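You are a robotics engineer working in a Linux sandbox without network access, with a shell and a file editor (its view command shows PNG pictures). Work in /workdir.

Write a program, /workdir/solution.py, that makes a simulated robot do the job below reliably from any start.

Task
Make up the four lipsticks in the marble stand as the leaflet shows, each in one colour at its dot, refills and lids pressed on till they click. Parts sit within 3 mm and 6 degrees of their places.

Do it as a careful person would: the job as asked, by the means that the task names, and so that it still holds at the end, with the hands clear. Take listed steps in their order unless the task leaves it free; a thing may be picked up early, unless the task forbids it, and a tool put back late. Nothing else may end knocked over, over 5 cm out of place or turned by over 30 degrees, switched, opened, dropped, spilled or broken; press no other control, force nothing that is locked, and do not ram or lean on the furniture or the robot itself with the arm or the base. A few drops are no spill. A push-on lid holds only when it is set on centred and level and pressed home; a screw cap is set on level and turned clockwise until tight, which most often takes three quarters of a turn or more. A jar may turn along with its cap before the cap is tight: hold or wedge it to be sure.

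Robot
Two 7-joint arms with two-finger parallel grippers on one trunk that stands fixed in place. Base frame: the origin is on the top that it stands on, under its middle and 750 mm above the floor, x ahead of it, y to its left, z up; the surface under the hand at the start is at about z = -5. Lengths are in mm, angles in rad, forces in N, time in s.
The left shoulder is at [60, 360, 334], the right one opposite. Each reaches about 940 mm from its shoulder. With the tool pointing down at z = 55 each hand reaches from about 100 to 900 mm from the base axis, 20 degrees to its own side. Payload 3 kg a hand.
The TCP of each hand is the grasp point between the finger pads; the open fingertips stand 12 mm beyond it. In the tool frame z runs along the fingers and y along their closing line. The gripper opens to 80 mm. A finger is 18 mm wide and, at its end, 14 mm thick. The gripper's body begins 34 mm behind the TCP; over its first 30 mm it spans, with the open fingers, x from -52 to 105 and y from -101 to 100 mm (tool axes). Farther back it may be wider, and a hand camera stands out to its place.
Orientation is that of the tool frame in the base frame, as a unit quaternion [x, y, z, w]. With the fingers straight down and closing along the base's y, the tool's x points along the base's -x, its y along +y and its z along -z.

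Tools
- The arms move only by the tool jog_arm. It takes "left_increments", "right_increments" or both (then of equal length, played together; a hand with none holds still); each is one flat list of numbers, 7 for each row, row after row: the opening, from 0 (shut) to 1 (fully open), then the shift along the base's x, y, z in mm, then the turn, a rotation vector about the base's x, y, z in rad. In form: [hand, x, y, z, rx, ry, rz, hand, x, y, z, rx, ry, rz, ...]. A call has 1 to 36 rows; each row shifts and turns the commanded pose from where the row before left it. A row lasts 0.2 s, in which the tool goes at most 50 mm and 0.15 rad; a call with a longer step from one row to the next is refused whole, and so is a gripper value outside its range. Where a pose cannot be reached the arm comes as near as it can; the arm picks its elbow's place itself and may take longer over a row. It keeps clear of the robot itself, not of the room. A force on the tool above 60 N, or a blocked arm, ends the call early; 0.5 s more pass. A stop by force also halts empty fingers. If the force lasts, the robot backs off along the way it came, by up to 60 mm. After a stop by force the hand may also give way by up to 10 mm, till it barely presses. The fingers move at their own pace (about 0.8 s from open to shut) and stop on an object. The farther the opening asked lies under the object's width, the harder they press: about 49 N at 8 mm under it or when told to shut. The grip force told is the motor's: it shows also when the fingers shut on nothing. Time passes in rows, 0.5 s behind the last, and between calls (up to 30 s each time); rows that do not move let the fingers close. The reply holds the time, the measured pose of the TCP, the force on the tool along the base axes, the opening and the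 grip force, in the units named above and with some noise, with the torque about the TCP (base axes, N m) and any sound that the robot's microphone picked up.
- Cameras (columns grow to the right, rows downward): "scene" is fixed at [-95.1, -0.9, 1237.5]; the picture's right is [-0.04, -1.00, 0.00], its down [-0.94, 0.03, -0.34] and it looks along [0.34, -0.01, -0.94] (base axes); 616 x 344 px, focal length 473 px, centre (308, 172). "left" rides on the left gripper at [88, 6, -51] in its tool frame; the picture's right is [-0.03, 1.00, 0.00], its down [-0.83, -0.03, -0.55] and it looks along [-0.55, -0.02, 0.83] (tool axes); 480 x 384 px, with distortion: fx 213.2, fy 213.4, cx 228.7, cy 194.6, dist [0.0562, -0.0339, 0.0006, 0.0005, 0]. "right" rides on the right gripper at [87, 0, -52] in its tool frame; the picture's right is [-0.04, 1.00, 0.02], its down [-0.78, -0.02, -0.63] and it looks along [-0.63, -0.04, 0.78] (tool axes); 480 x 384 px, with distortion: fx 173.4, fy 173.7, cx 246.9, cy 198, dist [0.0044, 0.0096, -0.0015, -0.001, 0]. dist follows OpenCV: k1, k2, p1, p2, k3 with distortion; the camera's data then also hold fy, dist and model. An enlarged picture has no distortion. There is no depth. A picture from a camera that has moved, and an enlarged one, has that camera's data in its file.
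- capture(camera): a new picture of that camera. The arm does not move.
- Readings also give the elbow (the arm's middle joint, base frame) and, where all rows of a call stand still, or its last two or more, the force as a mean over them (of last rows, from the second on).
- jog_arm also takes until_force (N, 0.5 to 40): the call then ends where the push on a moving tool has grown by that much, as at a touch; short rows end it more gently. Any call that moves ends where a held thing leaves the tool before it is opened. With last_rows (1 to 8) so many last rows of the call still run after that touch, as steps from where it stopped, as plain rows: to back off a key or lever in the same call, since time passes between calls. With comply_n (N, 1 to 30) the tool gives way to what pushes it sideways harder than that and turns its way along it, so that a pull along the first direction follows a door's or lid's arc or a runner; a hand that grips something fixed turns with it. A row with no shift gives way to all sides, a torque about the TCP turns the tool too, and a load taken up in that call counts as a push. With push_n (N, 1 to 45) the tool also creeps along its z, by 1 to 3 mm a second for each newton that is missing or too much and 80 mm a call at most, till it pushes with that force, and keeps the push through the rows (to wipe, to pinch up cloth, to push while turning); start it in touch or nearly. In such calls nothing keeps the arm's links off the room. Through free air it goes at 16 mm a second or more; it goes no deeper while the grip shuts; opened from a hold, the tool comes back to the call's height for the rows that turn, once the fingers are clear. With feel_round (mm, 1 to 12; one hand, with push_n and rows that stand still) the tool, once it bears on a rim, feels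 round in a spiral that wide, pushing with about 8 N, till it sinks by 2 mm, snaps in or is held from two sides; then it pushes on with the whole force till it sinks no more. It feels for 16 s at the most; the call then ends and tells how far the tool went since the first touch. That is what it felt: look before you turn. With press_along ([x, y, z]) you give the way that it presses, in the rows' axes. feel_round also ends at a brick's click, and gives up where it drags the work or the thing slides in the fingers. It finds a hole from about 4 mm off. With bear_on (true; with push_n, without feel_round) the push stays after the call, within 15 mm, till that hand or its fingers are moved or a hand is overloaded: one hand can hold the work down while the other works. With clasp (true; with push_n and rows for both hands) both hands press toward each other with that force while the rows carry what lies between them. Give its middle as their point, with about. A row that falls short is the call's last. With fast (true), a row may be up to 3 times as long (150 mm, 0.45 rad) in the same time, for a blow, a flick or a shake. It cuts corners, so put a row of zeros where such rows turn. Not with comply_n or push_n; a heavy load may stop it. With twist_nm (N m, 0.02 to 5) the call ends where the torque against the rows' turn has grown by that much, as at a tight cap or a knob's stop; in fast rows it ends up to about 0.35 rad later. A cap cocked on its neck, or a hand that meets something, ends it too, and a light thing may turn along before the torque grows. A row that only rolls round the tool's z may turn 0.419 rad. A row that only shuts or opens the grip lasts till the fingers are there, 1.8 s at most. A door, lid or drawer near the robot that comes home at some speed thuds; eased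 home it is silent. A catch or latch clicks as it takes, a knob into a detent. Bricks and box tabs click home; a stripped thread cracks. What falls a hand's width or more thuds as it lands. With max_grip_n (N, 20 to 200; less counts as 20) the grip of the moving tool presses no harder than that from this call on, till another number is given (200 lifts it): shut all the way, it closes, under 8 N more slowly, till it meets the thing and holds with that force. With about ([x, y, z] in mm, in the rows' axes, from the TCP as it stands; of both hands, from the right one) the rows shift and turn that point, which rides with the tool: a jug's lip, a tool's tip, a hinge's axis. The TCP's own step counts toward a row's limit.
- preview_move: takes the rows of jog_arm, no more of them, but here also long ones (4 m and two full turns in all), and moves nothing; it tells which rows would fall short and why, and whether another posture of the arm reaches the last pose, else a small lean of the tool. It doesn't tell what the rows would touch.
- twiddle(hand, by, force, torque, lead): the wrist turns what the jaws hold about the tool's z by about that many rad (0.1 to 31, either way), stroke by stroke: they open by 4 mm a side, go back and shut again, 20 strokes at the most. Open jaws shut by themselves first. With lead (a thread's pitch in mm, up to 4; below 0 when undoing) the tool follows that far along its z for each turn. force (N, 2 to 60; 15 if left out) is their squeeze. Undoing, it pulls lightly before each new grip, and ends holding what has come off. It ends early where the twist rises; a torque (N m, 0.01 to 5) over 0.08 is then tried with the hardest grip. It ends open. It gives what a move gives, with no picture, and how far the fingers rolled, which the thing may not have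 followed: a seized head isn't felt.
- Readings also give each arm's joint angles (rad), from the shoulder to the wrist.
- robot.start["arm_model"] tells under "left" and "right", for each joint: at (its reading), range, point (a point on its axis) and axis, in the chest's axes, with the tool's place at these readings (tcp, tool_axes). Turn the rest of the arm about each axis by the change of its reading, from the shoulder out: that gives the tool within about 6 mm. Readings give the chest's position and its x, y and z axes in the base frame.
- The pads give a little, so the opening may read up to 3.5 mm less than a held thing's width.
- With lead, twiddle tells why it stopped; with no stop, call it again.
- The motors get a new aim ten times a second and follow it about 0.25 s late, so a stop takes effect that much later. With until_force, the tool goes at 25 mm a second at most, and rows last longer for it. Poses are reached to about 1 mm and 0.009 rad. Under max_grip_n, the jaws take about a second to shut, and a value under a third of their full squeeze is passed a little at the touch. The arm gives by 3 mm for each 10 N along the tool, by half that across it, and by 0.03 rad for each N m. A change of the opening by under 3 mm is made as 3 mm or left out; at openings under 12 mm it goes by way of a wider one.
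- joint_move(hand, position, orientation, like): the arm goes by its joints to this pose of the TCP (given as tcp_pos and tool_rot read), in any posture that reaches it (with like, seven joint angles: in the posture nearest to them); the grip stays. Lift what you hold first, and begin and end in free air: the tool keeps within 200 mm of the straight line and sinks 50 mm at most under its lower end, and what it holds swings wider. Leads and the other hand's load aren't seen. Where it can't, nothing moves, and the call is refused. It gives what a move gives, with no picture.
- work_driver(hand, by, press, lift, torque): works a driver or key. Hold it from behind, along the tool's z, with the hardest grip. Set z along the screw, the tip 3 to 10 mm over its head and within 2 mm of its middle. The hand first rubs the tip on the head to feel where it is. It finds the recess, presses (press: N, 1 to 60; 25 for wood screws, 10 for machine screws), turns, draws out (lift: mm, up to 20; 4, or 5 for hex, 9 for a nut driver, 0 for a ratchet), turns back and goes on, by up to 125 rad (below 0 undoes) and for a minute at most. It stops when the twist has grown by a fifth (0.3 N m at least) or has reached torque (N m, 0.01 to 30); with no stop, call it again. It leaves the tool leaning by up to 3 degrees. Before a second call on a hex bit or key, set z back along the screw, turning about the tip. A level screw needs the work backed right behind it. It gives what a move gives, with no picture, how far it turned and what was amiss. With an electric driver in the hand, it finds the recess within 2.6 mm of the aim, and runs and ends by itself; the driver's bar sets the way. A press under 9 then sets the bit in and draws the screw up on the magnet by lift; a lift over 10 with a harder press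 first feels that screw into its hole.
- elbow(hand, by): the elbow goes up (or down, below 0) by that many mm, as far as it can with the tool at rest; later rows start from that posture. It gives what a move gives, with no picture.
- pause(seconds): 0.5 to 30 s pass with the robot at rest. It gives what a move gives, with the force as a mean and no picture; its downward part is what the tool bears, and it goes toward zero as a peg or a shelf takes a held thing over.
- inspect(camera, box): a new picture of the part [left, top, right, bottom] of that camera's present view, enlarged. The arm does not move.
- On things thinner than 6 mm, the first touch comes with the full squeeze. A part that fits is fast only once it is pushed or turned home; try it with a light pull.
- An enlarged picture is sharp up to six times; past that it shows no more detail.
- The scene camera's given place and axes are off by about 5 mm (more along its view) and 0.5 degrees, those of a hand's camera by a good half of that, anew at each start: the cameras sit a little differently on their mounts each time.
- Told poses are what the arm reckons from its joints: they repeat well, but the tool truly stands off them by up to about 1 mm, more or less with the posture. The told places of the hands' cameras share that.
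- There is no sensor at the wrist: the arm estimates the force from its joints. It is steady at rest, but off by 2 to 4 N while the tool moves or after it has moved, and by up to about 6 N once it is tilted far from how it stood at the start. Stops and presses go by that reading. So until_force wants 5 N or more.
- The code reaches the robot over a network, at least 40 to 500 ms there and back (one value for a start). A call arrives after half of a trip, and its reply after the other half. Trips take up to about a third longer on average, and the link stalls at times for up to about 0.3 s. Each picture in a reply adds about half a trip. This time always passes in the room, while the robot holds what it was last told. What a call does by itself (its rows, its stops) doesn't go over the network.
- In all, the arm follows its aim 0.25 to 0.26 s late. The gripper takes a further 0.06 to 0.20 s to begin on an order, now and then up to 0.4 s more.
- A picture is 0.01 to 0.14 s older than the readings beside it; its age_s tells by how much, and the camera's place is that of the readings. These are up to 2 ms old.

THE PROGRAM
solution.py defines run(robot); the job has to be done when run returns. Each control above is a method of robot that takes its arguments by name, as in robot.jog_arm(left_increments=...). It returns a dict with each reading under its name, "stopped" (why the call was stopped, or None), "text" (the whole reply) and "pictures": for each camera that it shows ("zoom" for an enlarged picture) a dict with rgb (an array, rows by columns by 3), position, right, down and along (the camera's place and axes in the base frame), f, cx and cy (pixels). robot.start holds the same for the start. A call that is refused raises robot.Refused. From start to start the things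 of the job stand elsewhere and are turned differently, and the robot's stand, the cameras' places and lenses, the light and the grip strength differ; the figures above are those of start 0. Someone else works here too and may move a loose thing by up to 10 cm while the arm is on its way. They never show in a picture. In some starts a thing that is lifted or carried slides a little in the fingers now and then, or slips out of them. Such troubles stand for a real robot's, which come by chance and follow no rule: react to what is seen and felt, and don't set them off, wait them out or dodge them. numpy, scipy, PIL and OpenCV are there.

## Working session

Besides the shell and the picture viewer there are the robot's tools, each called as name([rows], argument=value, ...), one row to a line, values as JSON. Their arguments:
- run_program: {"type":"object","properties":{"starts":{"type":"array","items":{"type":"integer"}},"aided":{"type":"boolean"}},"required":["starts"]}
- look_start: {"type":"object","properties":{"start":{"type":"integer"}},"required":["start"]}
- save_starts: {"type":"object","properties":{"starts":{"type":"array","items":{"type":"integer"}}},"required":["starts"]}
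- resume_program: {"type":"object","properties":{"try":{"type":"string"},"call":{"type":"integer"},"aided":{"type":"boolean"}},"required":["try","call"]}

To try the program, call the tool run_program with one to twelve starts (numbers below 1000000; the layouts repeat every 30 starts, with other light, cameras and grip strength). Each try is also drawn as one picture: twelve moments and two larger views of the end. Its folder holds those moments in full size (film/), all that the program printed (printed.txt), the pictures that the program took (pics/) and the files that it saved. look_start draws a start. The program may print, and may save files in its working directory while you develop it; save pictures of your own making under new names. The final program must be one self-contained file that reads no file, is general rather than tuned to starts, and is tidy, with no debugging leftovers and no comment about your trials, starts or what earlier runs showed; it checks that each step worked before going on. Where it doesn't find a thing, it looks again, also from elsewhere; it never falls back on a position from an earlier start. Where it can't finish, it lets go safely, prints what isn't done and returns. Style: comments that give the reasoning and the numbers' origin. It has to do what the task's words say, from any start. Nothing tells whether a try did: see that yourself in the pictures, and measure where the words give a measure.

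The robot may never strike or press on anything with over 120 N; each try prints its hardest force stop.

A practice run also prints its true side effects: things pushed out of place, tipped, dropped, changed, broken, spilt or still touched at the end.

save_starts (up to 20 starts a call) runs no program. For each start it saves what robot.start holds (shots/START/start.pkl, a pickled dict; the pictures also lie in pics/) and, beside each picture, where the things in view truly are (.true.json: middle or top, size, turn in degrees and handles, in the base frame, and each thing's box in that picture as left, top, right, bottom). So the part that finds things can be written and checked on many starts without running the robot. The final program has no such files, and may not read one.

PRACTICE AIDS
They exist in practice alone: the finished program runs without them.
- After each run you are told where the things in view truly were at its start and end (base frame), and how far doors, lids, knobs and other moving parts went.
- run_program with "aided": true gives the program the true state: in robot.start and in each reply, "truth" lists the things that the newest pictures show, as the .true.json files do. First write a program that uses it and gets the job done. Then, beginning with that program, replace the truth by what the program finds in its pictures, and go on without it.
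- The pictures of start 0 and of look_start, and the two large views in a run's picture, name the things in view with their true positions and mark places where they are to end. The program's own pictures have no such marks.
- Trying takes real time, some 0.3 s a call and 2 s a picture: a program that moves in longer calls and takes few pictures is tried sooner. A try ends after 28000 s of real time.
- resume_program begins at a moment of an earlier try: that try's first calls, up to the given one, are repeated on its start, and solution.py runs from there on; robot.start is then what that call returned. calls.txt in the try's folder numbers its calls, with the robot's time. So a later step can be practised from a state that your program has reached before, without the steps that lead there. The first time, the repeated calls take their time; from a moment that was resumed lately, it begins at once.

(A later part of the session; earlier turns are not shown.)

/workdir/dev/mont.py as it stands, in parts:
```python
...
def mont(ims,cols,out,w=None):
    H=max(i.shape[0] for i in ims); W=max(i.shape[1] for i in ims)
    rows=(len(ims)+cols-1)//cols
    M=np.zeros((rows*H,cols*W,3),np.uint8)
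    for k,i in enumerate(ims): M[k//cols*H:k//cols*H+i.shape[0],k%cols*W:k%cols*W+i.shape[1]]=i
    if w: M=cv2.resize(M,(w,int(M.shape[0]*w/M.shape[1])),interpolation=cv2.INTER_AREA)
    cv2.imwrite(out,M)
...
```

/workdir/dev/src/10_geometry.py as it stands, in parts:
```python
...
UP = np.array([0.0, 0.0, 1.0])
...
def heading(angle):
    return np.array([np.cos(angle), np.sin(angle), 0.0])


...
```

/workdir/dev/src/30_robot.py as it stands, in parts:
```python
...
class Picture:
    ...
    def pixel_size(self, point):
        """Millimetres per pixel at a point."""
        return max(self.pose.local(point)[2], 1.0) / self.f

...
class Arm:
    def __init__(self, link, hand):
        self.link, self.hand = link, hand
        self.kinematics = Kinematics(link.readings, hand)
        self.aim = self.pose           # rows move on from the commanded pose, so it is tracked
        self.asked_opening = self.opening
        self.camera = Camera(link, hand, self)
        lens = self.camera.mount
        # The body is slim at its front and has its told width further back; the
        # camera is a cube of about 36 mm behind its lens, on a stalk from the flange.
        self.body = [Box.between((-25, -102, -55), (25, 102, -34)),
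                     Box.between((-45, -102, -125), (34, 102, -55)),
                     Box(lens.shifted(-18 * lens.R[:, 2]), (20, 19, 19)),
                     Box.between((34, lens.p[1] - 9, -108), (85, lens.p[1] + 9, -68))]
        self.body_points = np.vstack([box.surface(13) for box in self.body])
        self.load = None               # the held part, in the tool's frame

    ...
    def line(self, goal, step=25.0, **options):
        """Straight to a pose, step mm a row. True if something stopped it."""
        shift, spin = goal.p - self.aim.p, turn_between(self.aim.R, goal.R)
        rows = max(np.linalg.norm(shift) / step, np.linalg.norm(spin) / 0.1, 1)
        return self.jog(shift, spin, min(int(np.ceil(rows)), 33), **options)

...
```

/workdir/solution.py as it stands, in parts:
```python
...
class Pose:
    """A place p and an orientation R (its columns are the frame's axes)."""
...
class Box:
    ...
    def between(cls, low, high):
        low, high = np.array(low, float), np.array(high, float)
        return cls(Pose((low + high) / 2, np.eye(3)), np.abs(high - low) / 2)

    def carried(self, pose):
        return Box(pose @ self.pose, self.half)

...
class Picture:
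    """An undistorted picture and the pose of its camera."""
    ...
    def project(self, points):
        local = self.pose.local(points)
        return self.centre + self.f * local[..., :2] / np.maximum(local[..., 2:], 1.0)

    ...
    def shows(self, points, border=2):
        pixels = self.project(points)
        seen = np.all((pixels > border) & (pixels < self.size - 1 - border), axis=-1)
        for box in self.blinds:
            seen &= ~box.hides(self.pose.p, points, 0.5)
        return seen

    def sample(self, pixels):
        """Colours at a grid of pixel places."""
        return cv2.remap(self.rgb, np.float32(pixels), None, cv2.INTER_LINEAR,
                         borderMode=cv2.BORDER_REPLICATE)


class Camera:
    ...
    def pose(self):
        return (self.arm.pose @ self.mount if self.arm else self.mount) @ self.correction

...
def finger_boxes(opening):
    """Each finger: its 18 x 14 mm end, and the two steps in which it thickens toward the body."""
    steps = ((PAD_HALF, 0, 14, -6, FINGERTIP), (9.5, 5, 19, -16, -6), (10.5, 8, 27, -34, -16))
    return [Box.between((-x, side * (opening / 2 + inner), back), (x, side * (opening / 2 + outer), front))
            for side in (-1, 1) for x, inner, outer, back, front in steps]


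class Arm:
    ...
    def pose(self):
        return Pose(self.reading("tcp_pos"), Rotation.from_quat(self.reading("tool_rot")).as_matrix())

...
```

View /workdir/start0/pics/000_scene.png

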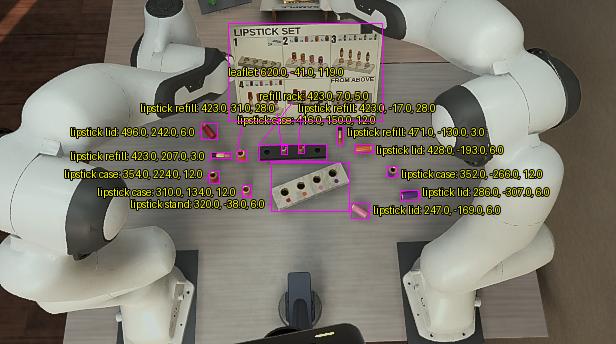

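```bash
cd /workdir && sed -i 's/self.asked_opening = self.opening$/self.asked_opening = min(self.opening, FULL_OPENING)/' dev/src/30_robot.py && grep -n asked_opening dev/src/30_robot.py && cat dev/src/*.py dev/e7.py > solution.py && cat dev/mont.py && ls runs runs/012_start2 && python3 -c "
import json
print(json.dumps(json.load(open('shots/0/pics/000_scene.true.json')))[:2500])" ; ls shots/0 shots/0/pics
```

```text
132:        self.asked_opening = min(self.opening, FULL_OPENING)
168:        grip = self.asked_opening / FULL_OPENING
198:        self.asked_opening = float(np.clip(opening, 0, FULL_OPENING))
import sys,glob,cv2,numpy as np
def mont(ims,cols,out,w=None):
    H=max(i.shape[0] for i in ims); W=max(i.shape[1] for i in ims)
    rows=(len(ims)+cols-1)//cols
    M=np.zeros((rows*H,cols*W,3),np.uint8)
    for k,i in enumerate(ims): M[k//cols*H:k//cols*H+i.shape[0],k%cols*W:k%cols*W+i.shape[1]]=i
    if w: M=cv2.resize(M,(w,int(M.shape[0]*w/M.shape[1])),interpolation=cv2.INTER_AREA)
    cv2.imwrite(out,M)
if __name__=='__main__':
    d=sorted(glob.glob('runs/%s*'%sys.argv[1]))[-1]
    f=sorted(glob.glob(d+'/pics/*zoom*.png'))
    f=eval('f[%s]'%sys.argv[2]) if ':' in sys.argv[2] else [f[int(i)] for i in sys.argv[2].split(',')]
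    mont([cv2.imread(x) for x in f],int(sys.argv[3]),sys.argv[4] if len(sys.argv)>4 else 'dev/a.png',int(sys.argv[5]) if len(sys.argv)>5 else None)
runs:
002_start1
004_start0
005_start0
006_start18
006_start22
006_start4
006_start9
007_start0
008_start0
009_start0
010_start0
011_start0
012_start18
012_start19
012_start2
012_start22
012_start23
012_start25
012_start3
012_start9

runs/012_start2:
calls.txt
data.pkl
film
film.png
pics
printed.txt
solution.py
{"time_s": 0.0, "things": [{"name": "lipstick stand", "centre": [320.0, -38.0, 6.0], "size": [207.0, 60.0, 23.0], "yaw": -69.0, "tilt": 0, "foot_top_z": [-5.0, 18.0], "box": [271, 162, 349, 211]}, {"name": "lipstick case", "centre": [354.0, 224.0, 12.0], "size": [22.0, 22.0, 34.0], "yaw": -46.0, "tilt": 0, "foot_top_z": [-5.0, 29.0], "box": [209, 171, 219, 183]}, {"name": "lipstick case", "centre": [416.0, 150.0, 12.0], "size": [22.0, 22.0, 34.0], "yaw": 28.0, "tilt": 0, "foot_top_z": [-5.0, 29.0], "box": [237, 150, 246, 161]}, {"name": "lipstick case", "centre": [310.0, 134.0, 12.0], "size": [22.0, 22.0, 34.0], "yaw": 16.0, "tilt": 0, "foot_top_z": [-5.0, 29.0], "box": [242, 185, 251, 197]}, {"name": "lipstick case", "centre": [352.0, -266.0, 12.0], "size": [22.0, 22.0, 34.0], "yaw": 116.0, "tilt": 0, "foot_top_z": [-5.0, 29.0], "box": [387, 166, 397, 177]}, {"name": "lipstick refill", "centre": [423.0, -17.0, 28.0], "size": [17.0, 17.0, 54.0], "yaw": -28.0, "tilt": 0, "foot_top_z": [1.0, 54.0], "box": [298, 144, 304, 153]}, {"name": "lipstick lid", "centre": [496.0, 242.0, 6.0], "size": [22.0, 22.0, 45.0], "yaw": 39.0, "tilt": 90, "foot_top_z": [-5.0, 17.0], "box": [201, 123, 217, 139]}, {"name": "lipstick refill", "centre": [471.0, -130.0, 3.0], "size": [17.0, 17.0, 54.0], "yaw": -4.0, "tilt": 90, "foot_top_z": [-5.0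, 12.0], "box": [337, 126, 343, 144]}, {"name": "lipstick lid", "centre": [428.0, -193.0, 6.0], "size": [22.0, 22.0, 45.0], "yaw": -85.0, "tilt": 90, "foot_top_z": [-5.0, 17.0], "box": [355, 144, 372, 153]}, {"name": "lipstick refill", "centre": [423.0, 207.0, 3.0], "size": [17.0, 17.0, 54.0], "yaw": 86.0, "tilt": 90, "foot_top_z": [-5.0, 12.0], "box": [211, 152, 231, 158]}, {"name": "lipstick lid", "centre": [247.0, -169.0, 6.0], "size": [22.0, 22.0, 45.0], "yaw": 52.0, "tilt": 90, "foot_top_z": [-5.0, 17.0], "box": [351, 203, 369, 218]}, {"name": "lipstick refill", "centre": [423.0, 31.0, 28.0], "size": [17.0, 17.0, 54.0], "yaw": -125.0, "tilt": 0, "foot_top_z": [1.0, 54.0], "box": [281, 145, 287, 154]}, {"name": "lipstick lid", "centre": [286.0, -307.0, 6.0], "size": [22.0, 22.0, 45.0], "yaw": 98.0, "tilt": 90, "foot_top_z": [-5.0, 17.0], "box": [400, 190, 418, 200]}, {"name": "leaflet", "centre": [620.0, -41.0, 119.0], "size": [393.0, 180.0, 248.0], "yaw": -90.0, "tilt": 0, "foot_top_z": [-5.0, 243.0], "box": [228, 23, 382, 121]}, {"name": "refill rack", "centre": [423.0, 7.0, 5.0], "size": [188.0, 38.0, 19.0], "yaw": -90.0, "tilt": 0, "
shots/0:
pics
start.pkl

shots/0/pics:
000_left.json
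000_left.png
000_left.true.json
000_right.json
000_right.png
000_right.true.json
000_scene.json
000_scene.png
000_scene.true.json
```

run_program(starts=[9,19,22,23,24], aided=true)

```text
start 9: the program ran to its end; ended at 83 s after 87 calls; force stops 0; side effects: none; picture: runs/013_start9/film.png
truly, at the start (base frame, mm): lipstick stand middle [360.0, 100.0, 8.0], turned -94.0 degrees; lipstick case middle [321.0, 419.0, 14.0], turned -152.0 degrees; lipstick case middle [371.0, 314.0, 14.0], turned 75.0 degrees; lipstick case middle [215.0, 26.0, 14.0], turned 86.0 degrees; lipstick case middle [449.0, 330.0, 14.0], turned -121.0 degrees; lipstick refill middle [525.0, 105.0, 5.0], turned 11.0 degrees; lipstick lid middle [384.0, -195.0, 7.0], turned 74.0 degrees; lipstick refill middle [490.0, -95.0, 5.0], turned 89.0 degrees; lipstick lid middle [419.0, -102.0, 7.0], turned 177.0 degrees; lipstick refill middle [344.0, 231.0, 5.0], turned 2.0 degrees; lipstick lid middle [236.0, -107.0, 7.0], turned -124.0 degrees; lipstick refill middle [453.0, 64.0, 5.0], turned -77.0 degrees; lipstick lid middle [245.0, -220.0, 7.0], turned 61.0 degrees; leaflet middle [637.0, 88.0, 136.0], turned -85.0 degrees; refill rack middle [490.0, 75.0, 6.0], turned -85.0 degrees
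truly, at the end (base frame, mm): lipstick stand middle [360.0, 100.0, 8.0], turned -94.0 degrees; lipstick case middle [321.0, 419.0, 14.0], turned -152.0 degrees; lipstick case middle [371.0, 314.0, 14.0], turned 75.0 degrees; lipstick case middle [215.0, 26.0, 14.0], turned 86.0 degrees; lipstick case middle [449.0, 330.0, 14.0], turned -121.0 degrees; lipstick refill middle [525.0, 105.0, 5.0], turned 11.0 degrees; lipstick lid middle [384.0, -195.0, 7.0], turned 74.0 degrees; lipstick refill middle [490.0, -95.0, 5.0], turned 89.0 degrees; lipstick lid middle [419.0, -102.0, 7.0], turned 177.0 degrees; lipstick refill middle [344.0, 231.0, 5.0], turned 2.0 degrees; lipstick lid middle [236.0, -107.0, 7.0], turned -124.0 degrees; lipstick refill middle [453.0, 64.0, 5.0], turned -77.0 degrees; lipstick lid middle [245.0, -220.0, 7.0], turned 61.0 degrees
{'left': np.float64(31.8), 'right': np.float64(31.7)} 19.0

start 19: the program ran to its end; ended at 100 s after 92 calls; force stops 0; side effects: none; picture: runs/013_start19/film.png
truly, at the start (base frame, mm): lipstick stand middle [339.0, 16.0, 2.0], turned -116.0 degrees; lipstick case middle [431.0, 286.0, 8.0], turned 167.0 degrees; lipstick case middle [240.0, 110.0, 8.0], turned -75.0 degrees; lipstick case middle [407.0, 164.0, 8.0], turned 151.0 degrees; lipstick case middle [232.0, -36.0, 8.0], turned -81.0 degrees; lipstick refill middle [455.0, 107.0, 24.0], turned -40.0 degrees; lipstick lid middle [338.0, -293.0, 2.0], turned -59.0 degrees; lipstick refill middle [411.0, -67.0, -1.0], turned -72.0 degrees; lipstick lid middle [404.0, -189.0, 2.0], turned 103.0 degrees; lipstick refill middle [469.0, 153.0, 24.0], turned -7.0 degrees; lipstick lid middle [237.0, -152.0, 2.0],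 turned -102.0 degrees; lipstick refill middle [482.0, 199.0, 24.0], turned 7.0 degrees; lipstick lid middle [237.0, -233.0, 2.0], turned 104.0 degrees; leaflet middle [599.0, -21.0, 130.0], turned -102.0 degrees; refill rack middle [462.0, 130.0, 0.0], turned -107.0 degrees; small petal ring middle [868.0, -379.0, 12.0], turned 123.0 degrees
truly, at the end (base frame, mm): lipstick stand middle [339.0, 16.0, 2.0], turned -116.0 degrees; lipstick case middle [431.0, 286.0, 8.0], turned 167.0 degrees; lipstick case middle [240.0, 110.0, 8.0], turned -75.0 degrees; lipstick case middle [407.0, 164.0, 8.0], turned 151.0 degrees; lipstick case middle [232.0, -36.0, 8.0], turned -81.0 degrees; lipstick refill middle [455.0, 107.0, 24.0], turned -40.0 degrees; lipstick lid middle [338.0, -293.0, 2.0], turned -59.0 degrees; lipstick refill middle [411.0, -67.0, -1.0], turned -72.0 degrees; lipstick lid middle [404.0, -189.0, 2.0], turned 103.0 degrees; lipstick refill middle [469.0, 153.0, 24.0], turned -7.0 degrees; lipstick lid middle [237.0, -152.0, 2.0], turned -102.0 degrees; lipstick refill middle [482.0, 199.0, 24.0], turned 7.0 degrees; lipstick lid middle [237.0, -233.0, 2.0], turned 104.0 degrees
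{'left': np.float64(25.7), 'right': np.float64(25.9)} 14.0

start 22: the program ran to its end; ended at 135 s after 95 calls; force stops 0; side effects: none; picture: runs/013_start22/film.png
truly, at the start (base frame, mm): lipstick stand middle [336.0, -99.0, 11.0], turned 108.0 degrees; lipstick case middle [240.0, 155.0, 18.0], turned 126.0 degrees; lipstick case middle [433.0, -282.0, 18.0], turned -115.0 degrees; lipstick case middle [327.0, 133.0, 18.0], turned 75.0 degrees; lipstick case middle [169.0, -188.0, 18.0], turned 29.0 degrees; lipstick refill middle [397.0, 88.0, 8.0], turned -102.0 degrees; lipstick lid middle [252.0, 232.0, 11.0], turned -38.0 degrees; lipstick refill middle [513.0, -97.0, 8.0], turned -3.0 degrees; lipstick lid middle [488.0, -242.0, 24.0], turned -90.0 degrees; lipstick refill middle [390.0, 185.0, 8.0], turned -11.0 degrees; lipstick lid middle [75.0, 187.0, 11.0], turned 87.0 degrees; lipstick refill middle [407.0, -50.0, 8.0], turned -74.0 degrees; lipstick lid middle [253.0, -293.0, 11.0], turned 4.0 degrees; leaflet middle [597.0, 33.0, 138.0], turned -76.0 degrees; plastic leaf middle [877.0, 363.0, 17.0], turned -123.0 degrees; refill rack middle [455.0, -4.0, 9.0], turned -76.0 degrees
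truly, at the end (base frame, mm): lipstick stand middle [337.0, -99.0, 11.0], turned 108.0 degrees; lipstick case middle [240.0, 155.0, 18.0], turned 126.0 degrees; lipstick case middle [433.0, -282.0, 18.0], turned -115.0 degrees; lipstick case middle [327.0, 133.0, 18.0], turned 75.0 degrees; lipstick case middle [169.0, -188.0, 18.0], turned 29.0 degrees; lipstick refill middle [397.0, 88.0, 8.0], turned -102.0 degrees; lipstick lid middle [252.0, 232.0, 11.0], turned -38.0 degrees; lipstick refill middle [513.0, -97.0, 8.0], turned -3.0 degrees; lipstick lid middle [488.0, -242.0, 24.0], turned -90.0 degrees; lipstick refill middle [412.0, 251.0, 8.0], turned -54.0 degrees; lipstick lid middle [75.0, 187.0, 11.0], turned 87.0 degrees; lipstick refill middle [407.0, -50.0, 8.0], turned -74.0 degrees; lipstick lid middle [253.0, -293.0, 11.0], turned 4.0 degrees
{'left': np.float64(35.8), 'right': np.float64(36.4)} 24.0

start 23: the program ran to its end; ended at 92 s after 92 calls; force stops 0; side effects: none; picture: runs/013_start23/film.png
truly, at the start (base frame, mm): lipstick stand middle [286.0, 37.0, 3.0], turned -138.0 degrees; lipstick case middle [408.0, 248.0, 9.0], turned -103.0 degrees; lipstick case middle [365.0, 324.0, 9.0], turned 57.0 degrees; lipstick case middle [538.0, 218.0, 9.0], turned 46.0 degrees; lipstick case middle [397.0, 197.0, 9.0], turned 112.0 degrees; lipstick refill middle [444.0, 27.0, 24.0], turned 163.0 degrees; lipstick lid middle [248.0, -216.0, 3.0], turned -153.0 degrees; lipstick refill middle [428.0, -17.0, 24.0], turned -36.0 degrees; lipstick lid middle [239.0, -129.0, 3.0], turned -19.0 degrees; lipstick refill middle [463.0, 216.0, 0.0], turned -116.0 degrees; lipstick lid middle [374.0, -219.0, 3.0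], turned -134.0 degrees; lipstick refill middle [411.0, -61.0, 24.0], turned 93.0 degrees; lipstick lid middle [134.0, -214.0, 3.0], turned -99.0 degrees; leaflet middle [582.0, -47.0, 129.0], turned -101.0 degrees; refill rack middle [436.0, 5.0, 1.0], turned -110.0 degrees
truly, at the end (base frame, mm): lipstick stand middle [286.0, 36.0, 3.0], turned -138.0 degrees; lipstick case middle [408.0, 248.0, 9.0], turned -103.0 degrees; lipstick case middle [365.0, 324.0, 9.0], turned 57.0 degrees; lipstick case middle [538.0, 218.0, 9.0], turned 46.0 degrees; lipstick case middle [397.0, 197.0, 9.0], turned 112.0 degrees; lipstick refill middle [444.0, 27.0, 24.0], turned 163.0 degrees; lipstick lid middle [248.0, -216.0, 3.0], turned -153.0 degrees; lipstick refill middle [428.0, -17.0, 24.0], turned -36.0 degrees; lipstick lid middle [239.0, -129.0, 3.0], turned -19.0 degrees; lipstick refill middle [463.0, 216.0, 0.0], turned -116.0 degrees; lipstick lid middle [374.0, -219.0, 3.0], turned -134.0 degrees; lipstick refill middle [411.0, -61.0, 24.0], turned 93.0 degrees; lipstick lid middle [134.0, -214.0, 3.0], turned -99.0 degrees
{'left': np.float64(26.9), 'right': np.float64(26.6)} 14.0

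start 24: the program ran to its end; ended at 105 s after 76 calls; force stops 0; side effects: none; picture: runs/013_start24/film.png
truly, at the start (base frame, mm): lipstick stand middle [269.0, -36.0, 10.0], turned 88.0 degrees; lipstick case middle [287.0, 317.0, 16.0], turned 80.0 degrees; lipstick case middle [360.0, 211.0, 16.0], turned -86.0 degrees; lipstick case middle [138.0, 89.0, 16.0], turned -58.0 degrees; lipstick case middle [131.0, 226.0, 16.0], turned 163.0 degrees; lipstick refill middle [413.0, 153.0, 7.0], turned -93.0 degrees; lipstick lid middle [281.0, -270.0, 9.0], turned -126.0 degrees; lipstick refill middle [366.0, -135.0, 7.0], turned 13.0 degrees; lipstick lid middle [285.0, -196.0, 9.0], turned -117.0 degrees; lipstick refill middle [362.0, 18.0, 33.0], turned 0.0 degrees; lipstick lid middle [174.0, -260.0, 9.0], turned 67.0 degrees; lipstick refill middle [345.0, 119.0, 33.0], turned 136.0 degrees; lipstick lid middle [86.0, -157.0, 9.0], turned 15.0 degrees; leaflet middle [522.0, 67.0, 123.0], turned -93.0 degrees; refill rack middle [358.0, 43.0, 8.0], turned -80.0 degrees
truly, at the end (base frame, mm): lipstick stand middle [269.0, -36.0, 10.0], turned 88.0 degrees; lipstick case middle [287.0, 317.0, 16.0], turned 80.0 degrees; lipstick case middle [360.0, 211.0, 16.0], turned -86.0 degrees; lipstick case middle [138.0, 89.0, 16.0], turned -58.0 degrees; lipstick case middle [131.0, 226.0, 16.0], turned 163.0 degrees; lipstick refill middle [413.0, 153.0, 7.0], turned -93.0 degrees; lipstick lid middle [281.0, -270.0, 9.0], turned -126.0 degrees; lipstick refill middle [366.0, -135.0, 7.0], turned 13.0 degrees; lipstick lid middle [285.0, -196.0, 9.0], turned -117.0 degrees; lipstick refill middle [362.0, 18.0, 33.0],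 turned 0.0 degrees; lipstick lid middle [174.0, -260.0, 9.0], turned 67.0 degrees; lipstick refill middle [345.0, 119.0, 33.0], turned 136.0 degrees; lipstick lid middle [86.0, -157.0, 9.0], turned 15.0 degrees
{'left': np.float64(34.6), 'right': np.float64(34.4)} 22.0
```

```bash
cd /workdir && cat > dev/build.sh <<'EOF'
#!/bin/sh
cd /workdir && cat dev/src/*.py > dev/lib.py && cat dev/lib.py $@ > solution.py && python3 -c "import ast;ast.parse(open('solution.py').read())"
EOF
chmod +x dev/build.sh && cat > dev/data.py <<'EOF'
import sys,glob,pickle,os
os.system('cd /workdir && cat dev/src/*.py > dev/lib.py')
sys.path.insert(0,'/workdir/dev')
from lib import *
from mont import mont
STARTS=[2,3,9,18,19,22,23,24,25]
def load(n):
    d=pickle.load(open(sorted(glob.glob('/workdir/runs/01[23]_start%d/data.pkl'%n))[-1],'rb'))
    for p in d['pics']:
        tool=None if p['tool'] is None else Pose(*p['tool'])
        bl=[] if tool is None else [b.carried(tool) for b in finger_boxes(p['opening'])+[Box.between((-25,-102,-55),(25,102,-34))]]
        p['pic']=Picture(np.float32(p['rgb']),p['f'],p['centre'],Pose(p['p'],p['R']),tool,bl)
    d['get']=lambda n:[t for t in d['truth'] if t['name'].endswith(n)]
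    d['tag']=lambda tag,cam=None:[p['pic'] for p in d['pics'] if p['tag']==tag and cam in(None,p['cam'])]
    return d
def bgr(rgb): return np.clip(rgb,0,255).astype(np.uint8)[...,::-1].copy()
EOF
cat > dev/t1.py <<'EOF'
from data import *
ims=[]
for n in STARTS:
    d=load(n); z=d['get']('stand')[0]['foot_top_z'][0]
    xs=np.arange(720,-60,-1.0); ys=np.arange(600,-600,-1.0)
    P=np.stack([*np.meshgrid(xs,ys,indexing='ij'),np.full((len(xs),len(ys)),z+10)],-1)
    M=np.zeros(P.shape,np.float32)
    for p in d['tag']('tile'):
        m=p.shows(P); M[m]=p.sample(p.project(P))[m]
    im=bgr(M); cv2.putText(im,str(n),(10,50),0,1.5,(0,255,255),3); ims.append(im)
    print(n,len(d['tag']('tile')),d['tag']('tile')[0].size,d['tag']('tile')[0].pose.p)
mont(ims,3,'/workdir/dev/a.png',2000)
EOF
cd dev && python3 t1.py
```

```text
2 16 [616 344] [  90.8    8.5 1021.3]
3 16 [616 344] [  68.8   50.  1104.2]
9 16 [616 344] [ -47.7    7.8 1336.7]
18 9 [616 344] [ 112.9  117.  1018.5]
19 9 [616 344] [302.3 773.  428.4]
22 16 [616 344] [ 57.4  38.5 996.1]
23 9 [616 344] [  3.3  48.9 934.2]
24 9 [616 344] [-141.2  -96.  1021.5]
25 25 [616 344] [-96.   10.8 890.2]
```

View /workdir/dev/a.png

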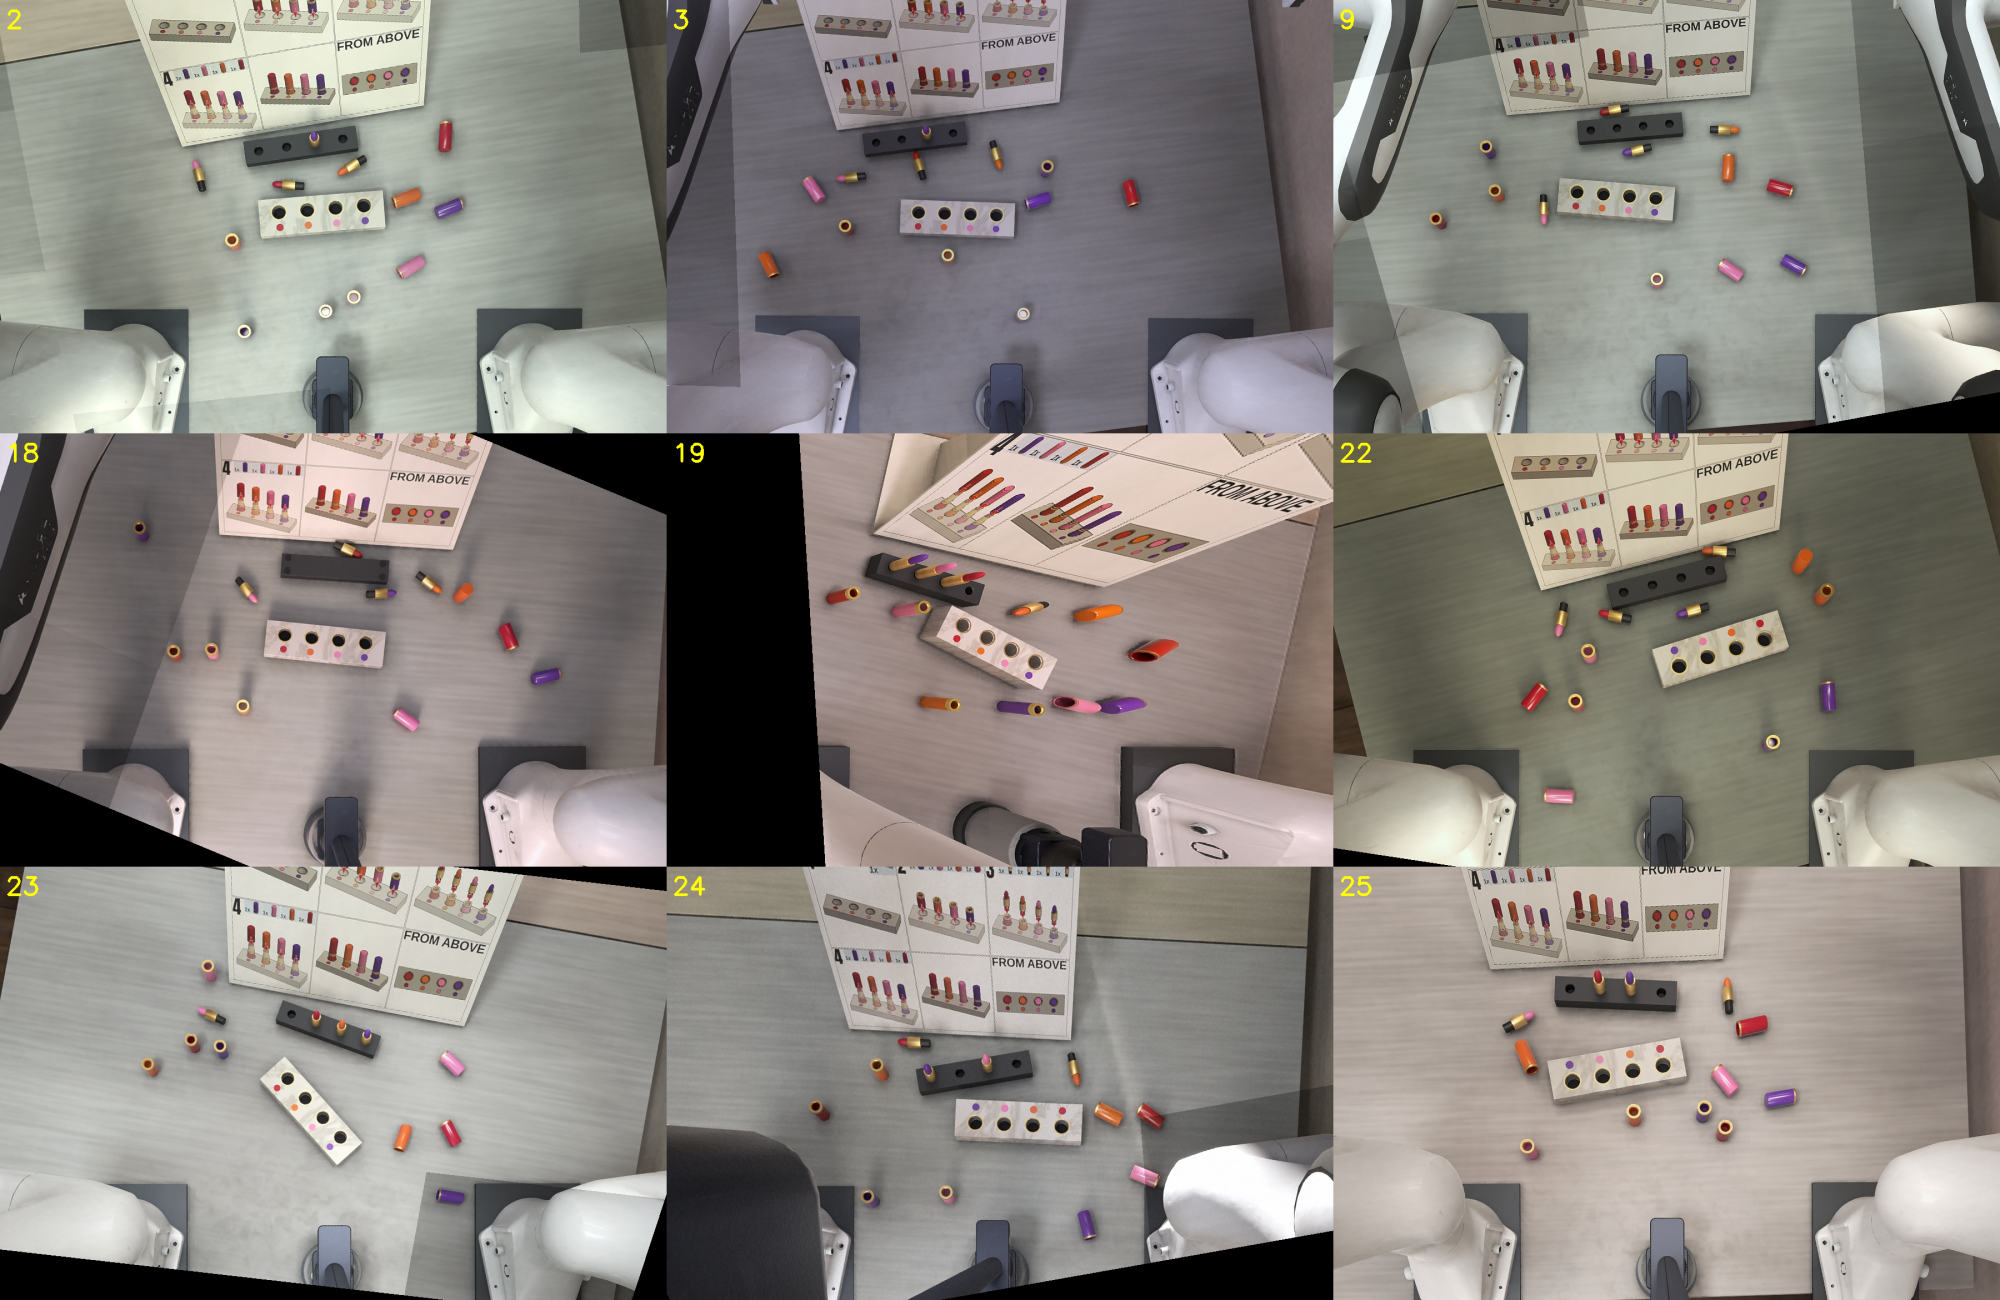

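```bash
cd /workdir/dev && cat > t2.py <<'EOF'
from data import *
ims=[]
for n in [2,3,18,22,25]:
    d=load(n)
    ps=d['tag')('wide')[:1]+d['tag']('cal')[2:3]+d['tag']('part')[:4] if 0 else d['tag']('wide')[:1]+d['tag']('cal')[2:3]+d['tag']('part')[1::2][:4]
    ps=(ps+ps)[:6]
    ims+= [bgr(p.rgb) for p in ps]
mont(ims,6,'/workdir/dev/a.png',1920)
EOF
sed -i "s/ps=d\['tag')('wide').*if 0 else /ps=/" t2.py && python3 t2.py
```

```text
(no output)
```

View /workdir/dev/a.png

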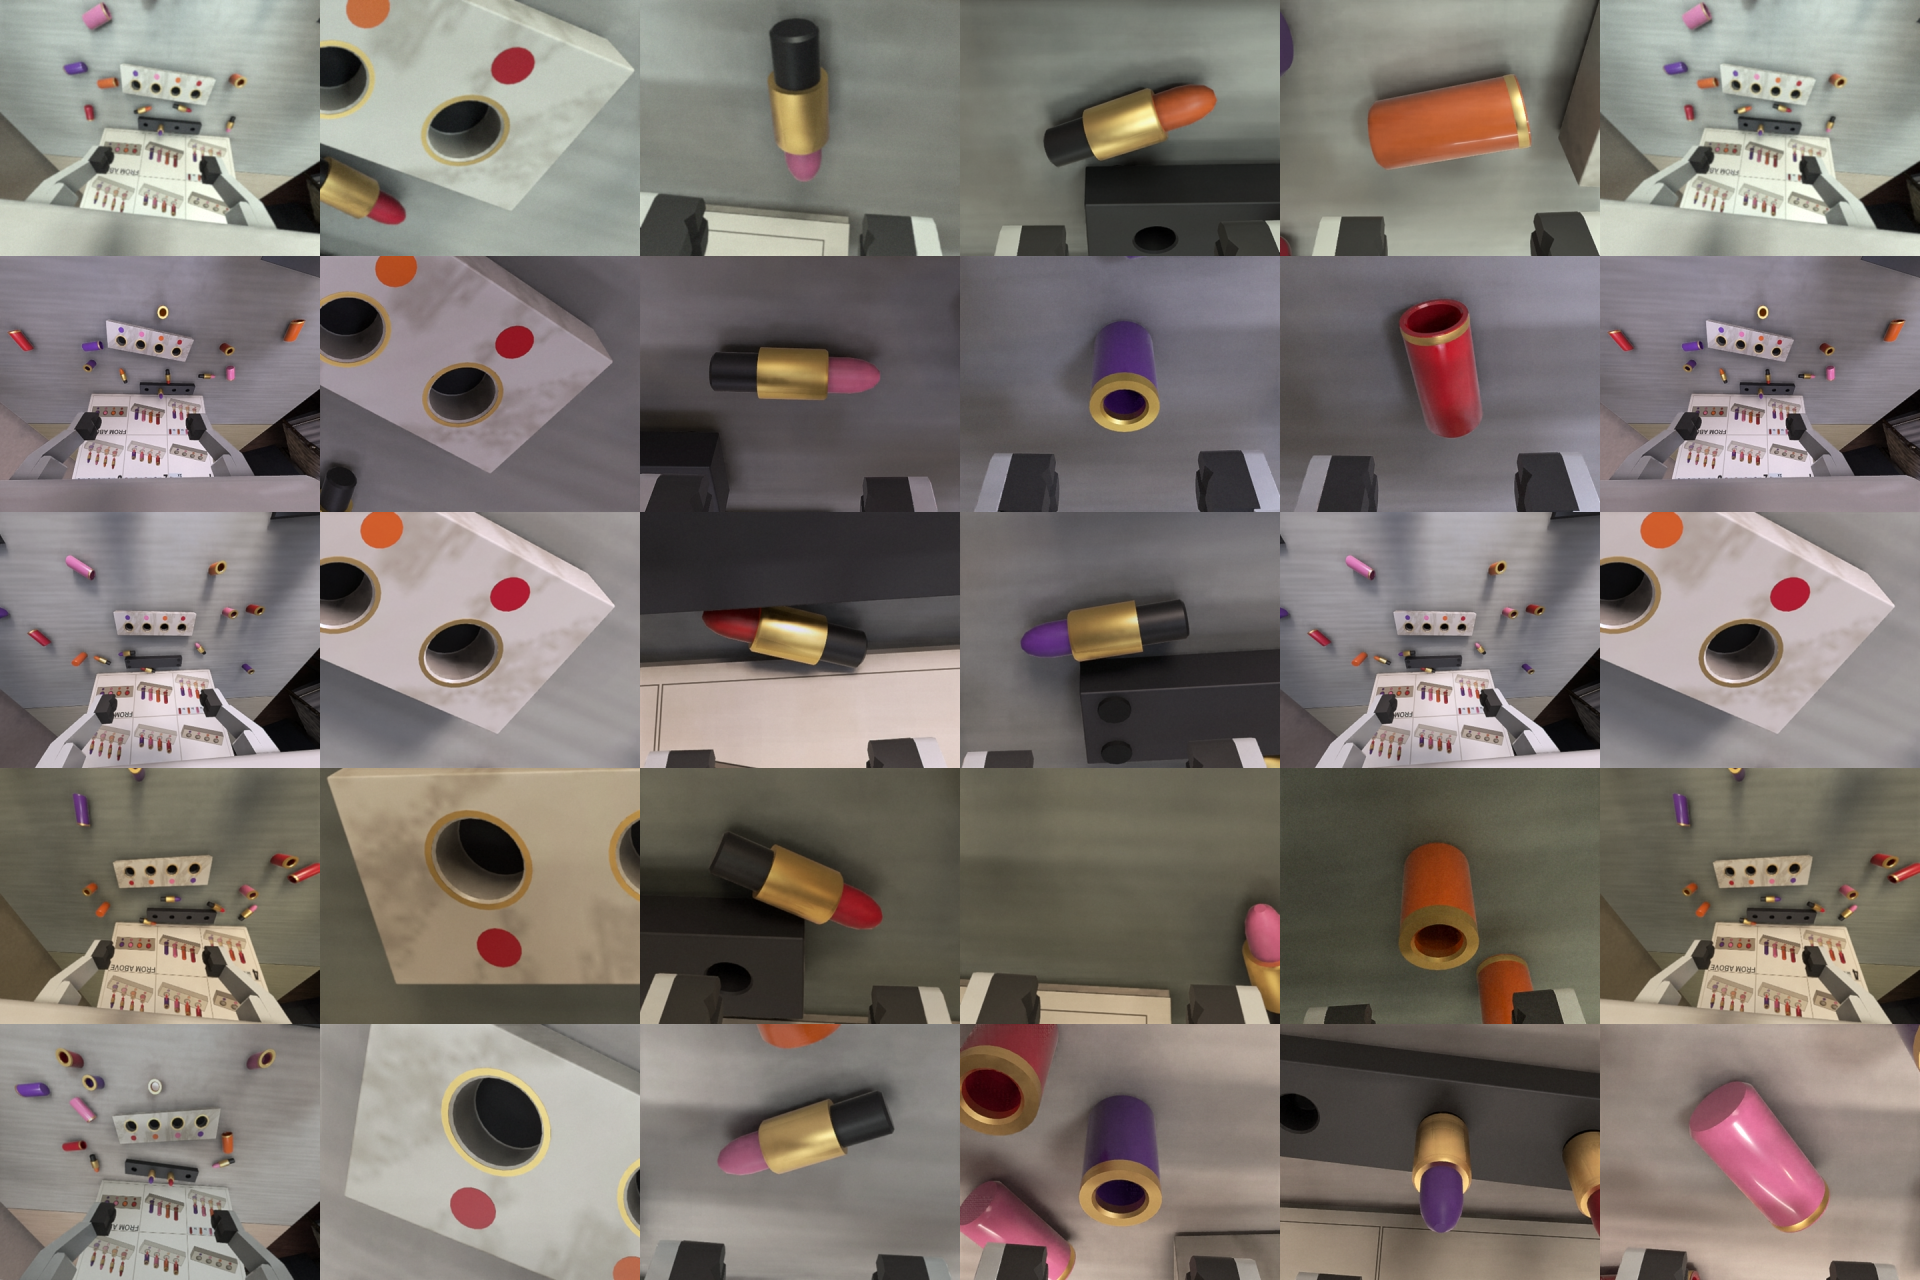

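```bash
cd /workdir/dev && cat > t3.py <<'EOF'
from data import *
ims=[]
for n in STARTS:
    d=load(n); z=d['get']('stand')[0]['foot_top_z'][0]
    parts=d['get']('case')+d['get']('k refill')+d['get']('lid')
    for cam in('scene','left','right'):
        ps=d['tag']('tile') if cam=='scene' else d['tag']('wide',cam)
        G=np.stack([*np.meshgrid(np.arange(150,450,5.),np.arange(-300,300,5.)),np.full((120,60),z)],-1)
        S=d['get']('stand')[0]; ex=heading(np.radians(S['yaw'])); c=np.array(S['centre']); c[2]=S['foot_top_z'][1]
        u,v=np.meshgrid(np.arange(-90,90,2.),np.arange(-22,22,2.)); M=c+u[...,None]*ex+v[...,None]*np.cross(UP,ex)
        med=lambda G:np.median(np.vstack([p.sample(p.project(G))[p.shows(G)] for p in ps]),axis=0)
        t=med(G); m=med(M); g=(m.mean()/m).astype(np.float32)
        if cam!='right':print(n,cam,t.round(),m.round())
        px=[]
        for p in (ps if cam=='scene' else d['tag']('part',cam)):
            mask=np.zeros(p.rgb.shape[:2],np.uint8)
            for q in parts:
                if p.shows(np.array(q['centre'])): cv2.circle(mask,tuple(int(v) for v in p.project(q['centre'])),int(30/p.pixel_size(q['centre'])),1,-1)
            px.append(p.rgb[mask>0])
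        im=np.zeros((200,400,3),np.uint8)+255
        if px:
            px=np.vstack(px)*g; hsv=cv2.cvtColor(px[None],cv2.COLOR_RGB2HSV)[0]; ok=hsv[:,1]*hsv[:,2]>15
            x=(((hsv[ok,0]-240)%360)*2).astype(int); y=(199-hsv[ok,1]*199).astype(int); k=x<400
            H=np.zeros((200,400)); np.add.at(H,(y[k],x[k]),1); H=cv2.GaussianBlur(H,(0,0),1)
            im[:]=(255-np.clip(np.log1p(H/ok.sum()*3e4)*70,0,255))[...,None]
        for h in(300,342,367,390): cv2.line(im,((h-240)*2,0),((h-240)*2,200),(0,0,255),1)
        cv2.line(im,(0,150),(400,150),(255,0,0),1);cv2.rectangle(im,(0,0),(399,199),(0,0,0),1)
        cv2.putText(im,f'{n} {cam}',(5,20),0,.6,(0,128,0),2); ims.append(im)
mont(ims,3,'/workdir/dev/a.png',1000)
EOF
python3 t3.py
```

```text
2 scene [172. 178. 167.] [210. 211. 191.]
2 left [169. 175. 167.] [199. 203. 187.]
3 scene [113. 109. 118.] [164. 156. 162.]
3 left [125. 117. 125.] [173. 158. 160.]
9 scene [152. 156. 148.] [176. 175. 158.]
9 left [129. 133. 123.] [147. 144. 127.]
18 scene [161. 149. 145.] [199. 177. 170.]
18 left [144. 138. 140.] [171. 158. 156.]
19 scene [158. 139. 134.] [221. 197. 187.]
19 left [165. 147. 144.] [216. 193. 180.]
22 scene [120. 118. 101.] [193. 181. 154.]
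22 left [112. 106.  90.] [173. 151. 124.]
23 scene [186. 185. 182.] [235. 231. 217.]
23 left [178. 180. 180.] [199. 195. 183.]
24 scene [138. 135. 132.] [194. 185. 179.]
24 left [118. 114. 104.] [163. 149. 136.]
25 scene [186. 174. 165.] [206. 192. 175.]
25 left [146. 142. 137.] [141. 134. 123.]
```

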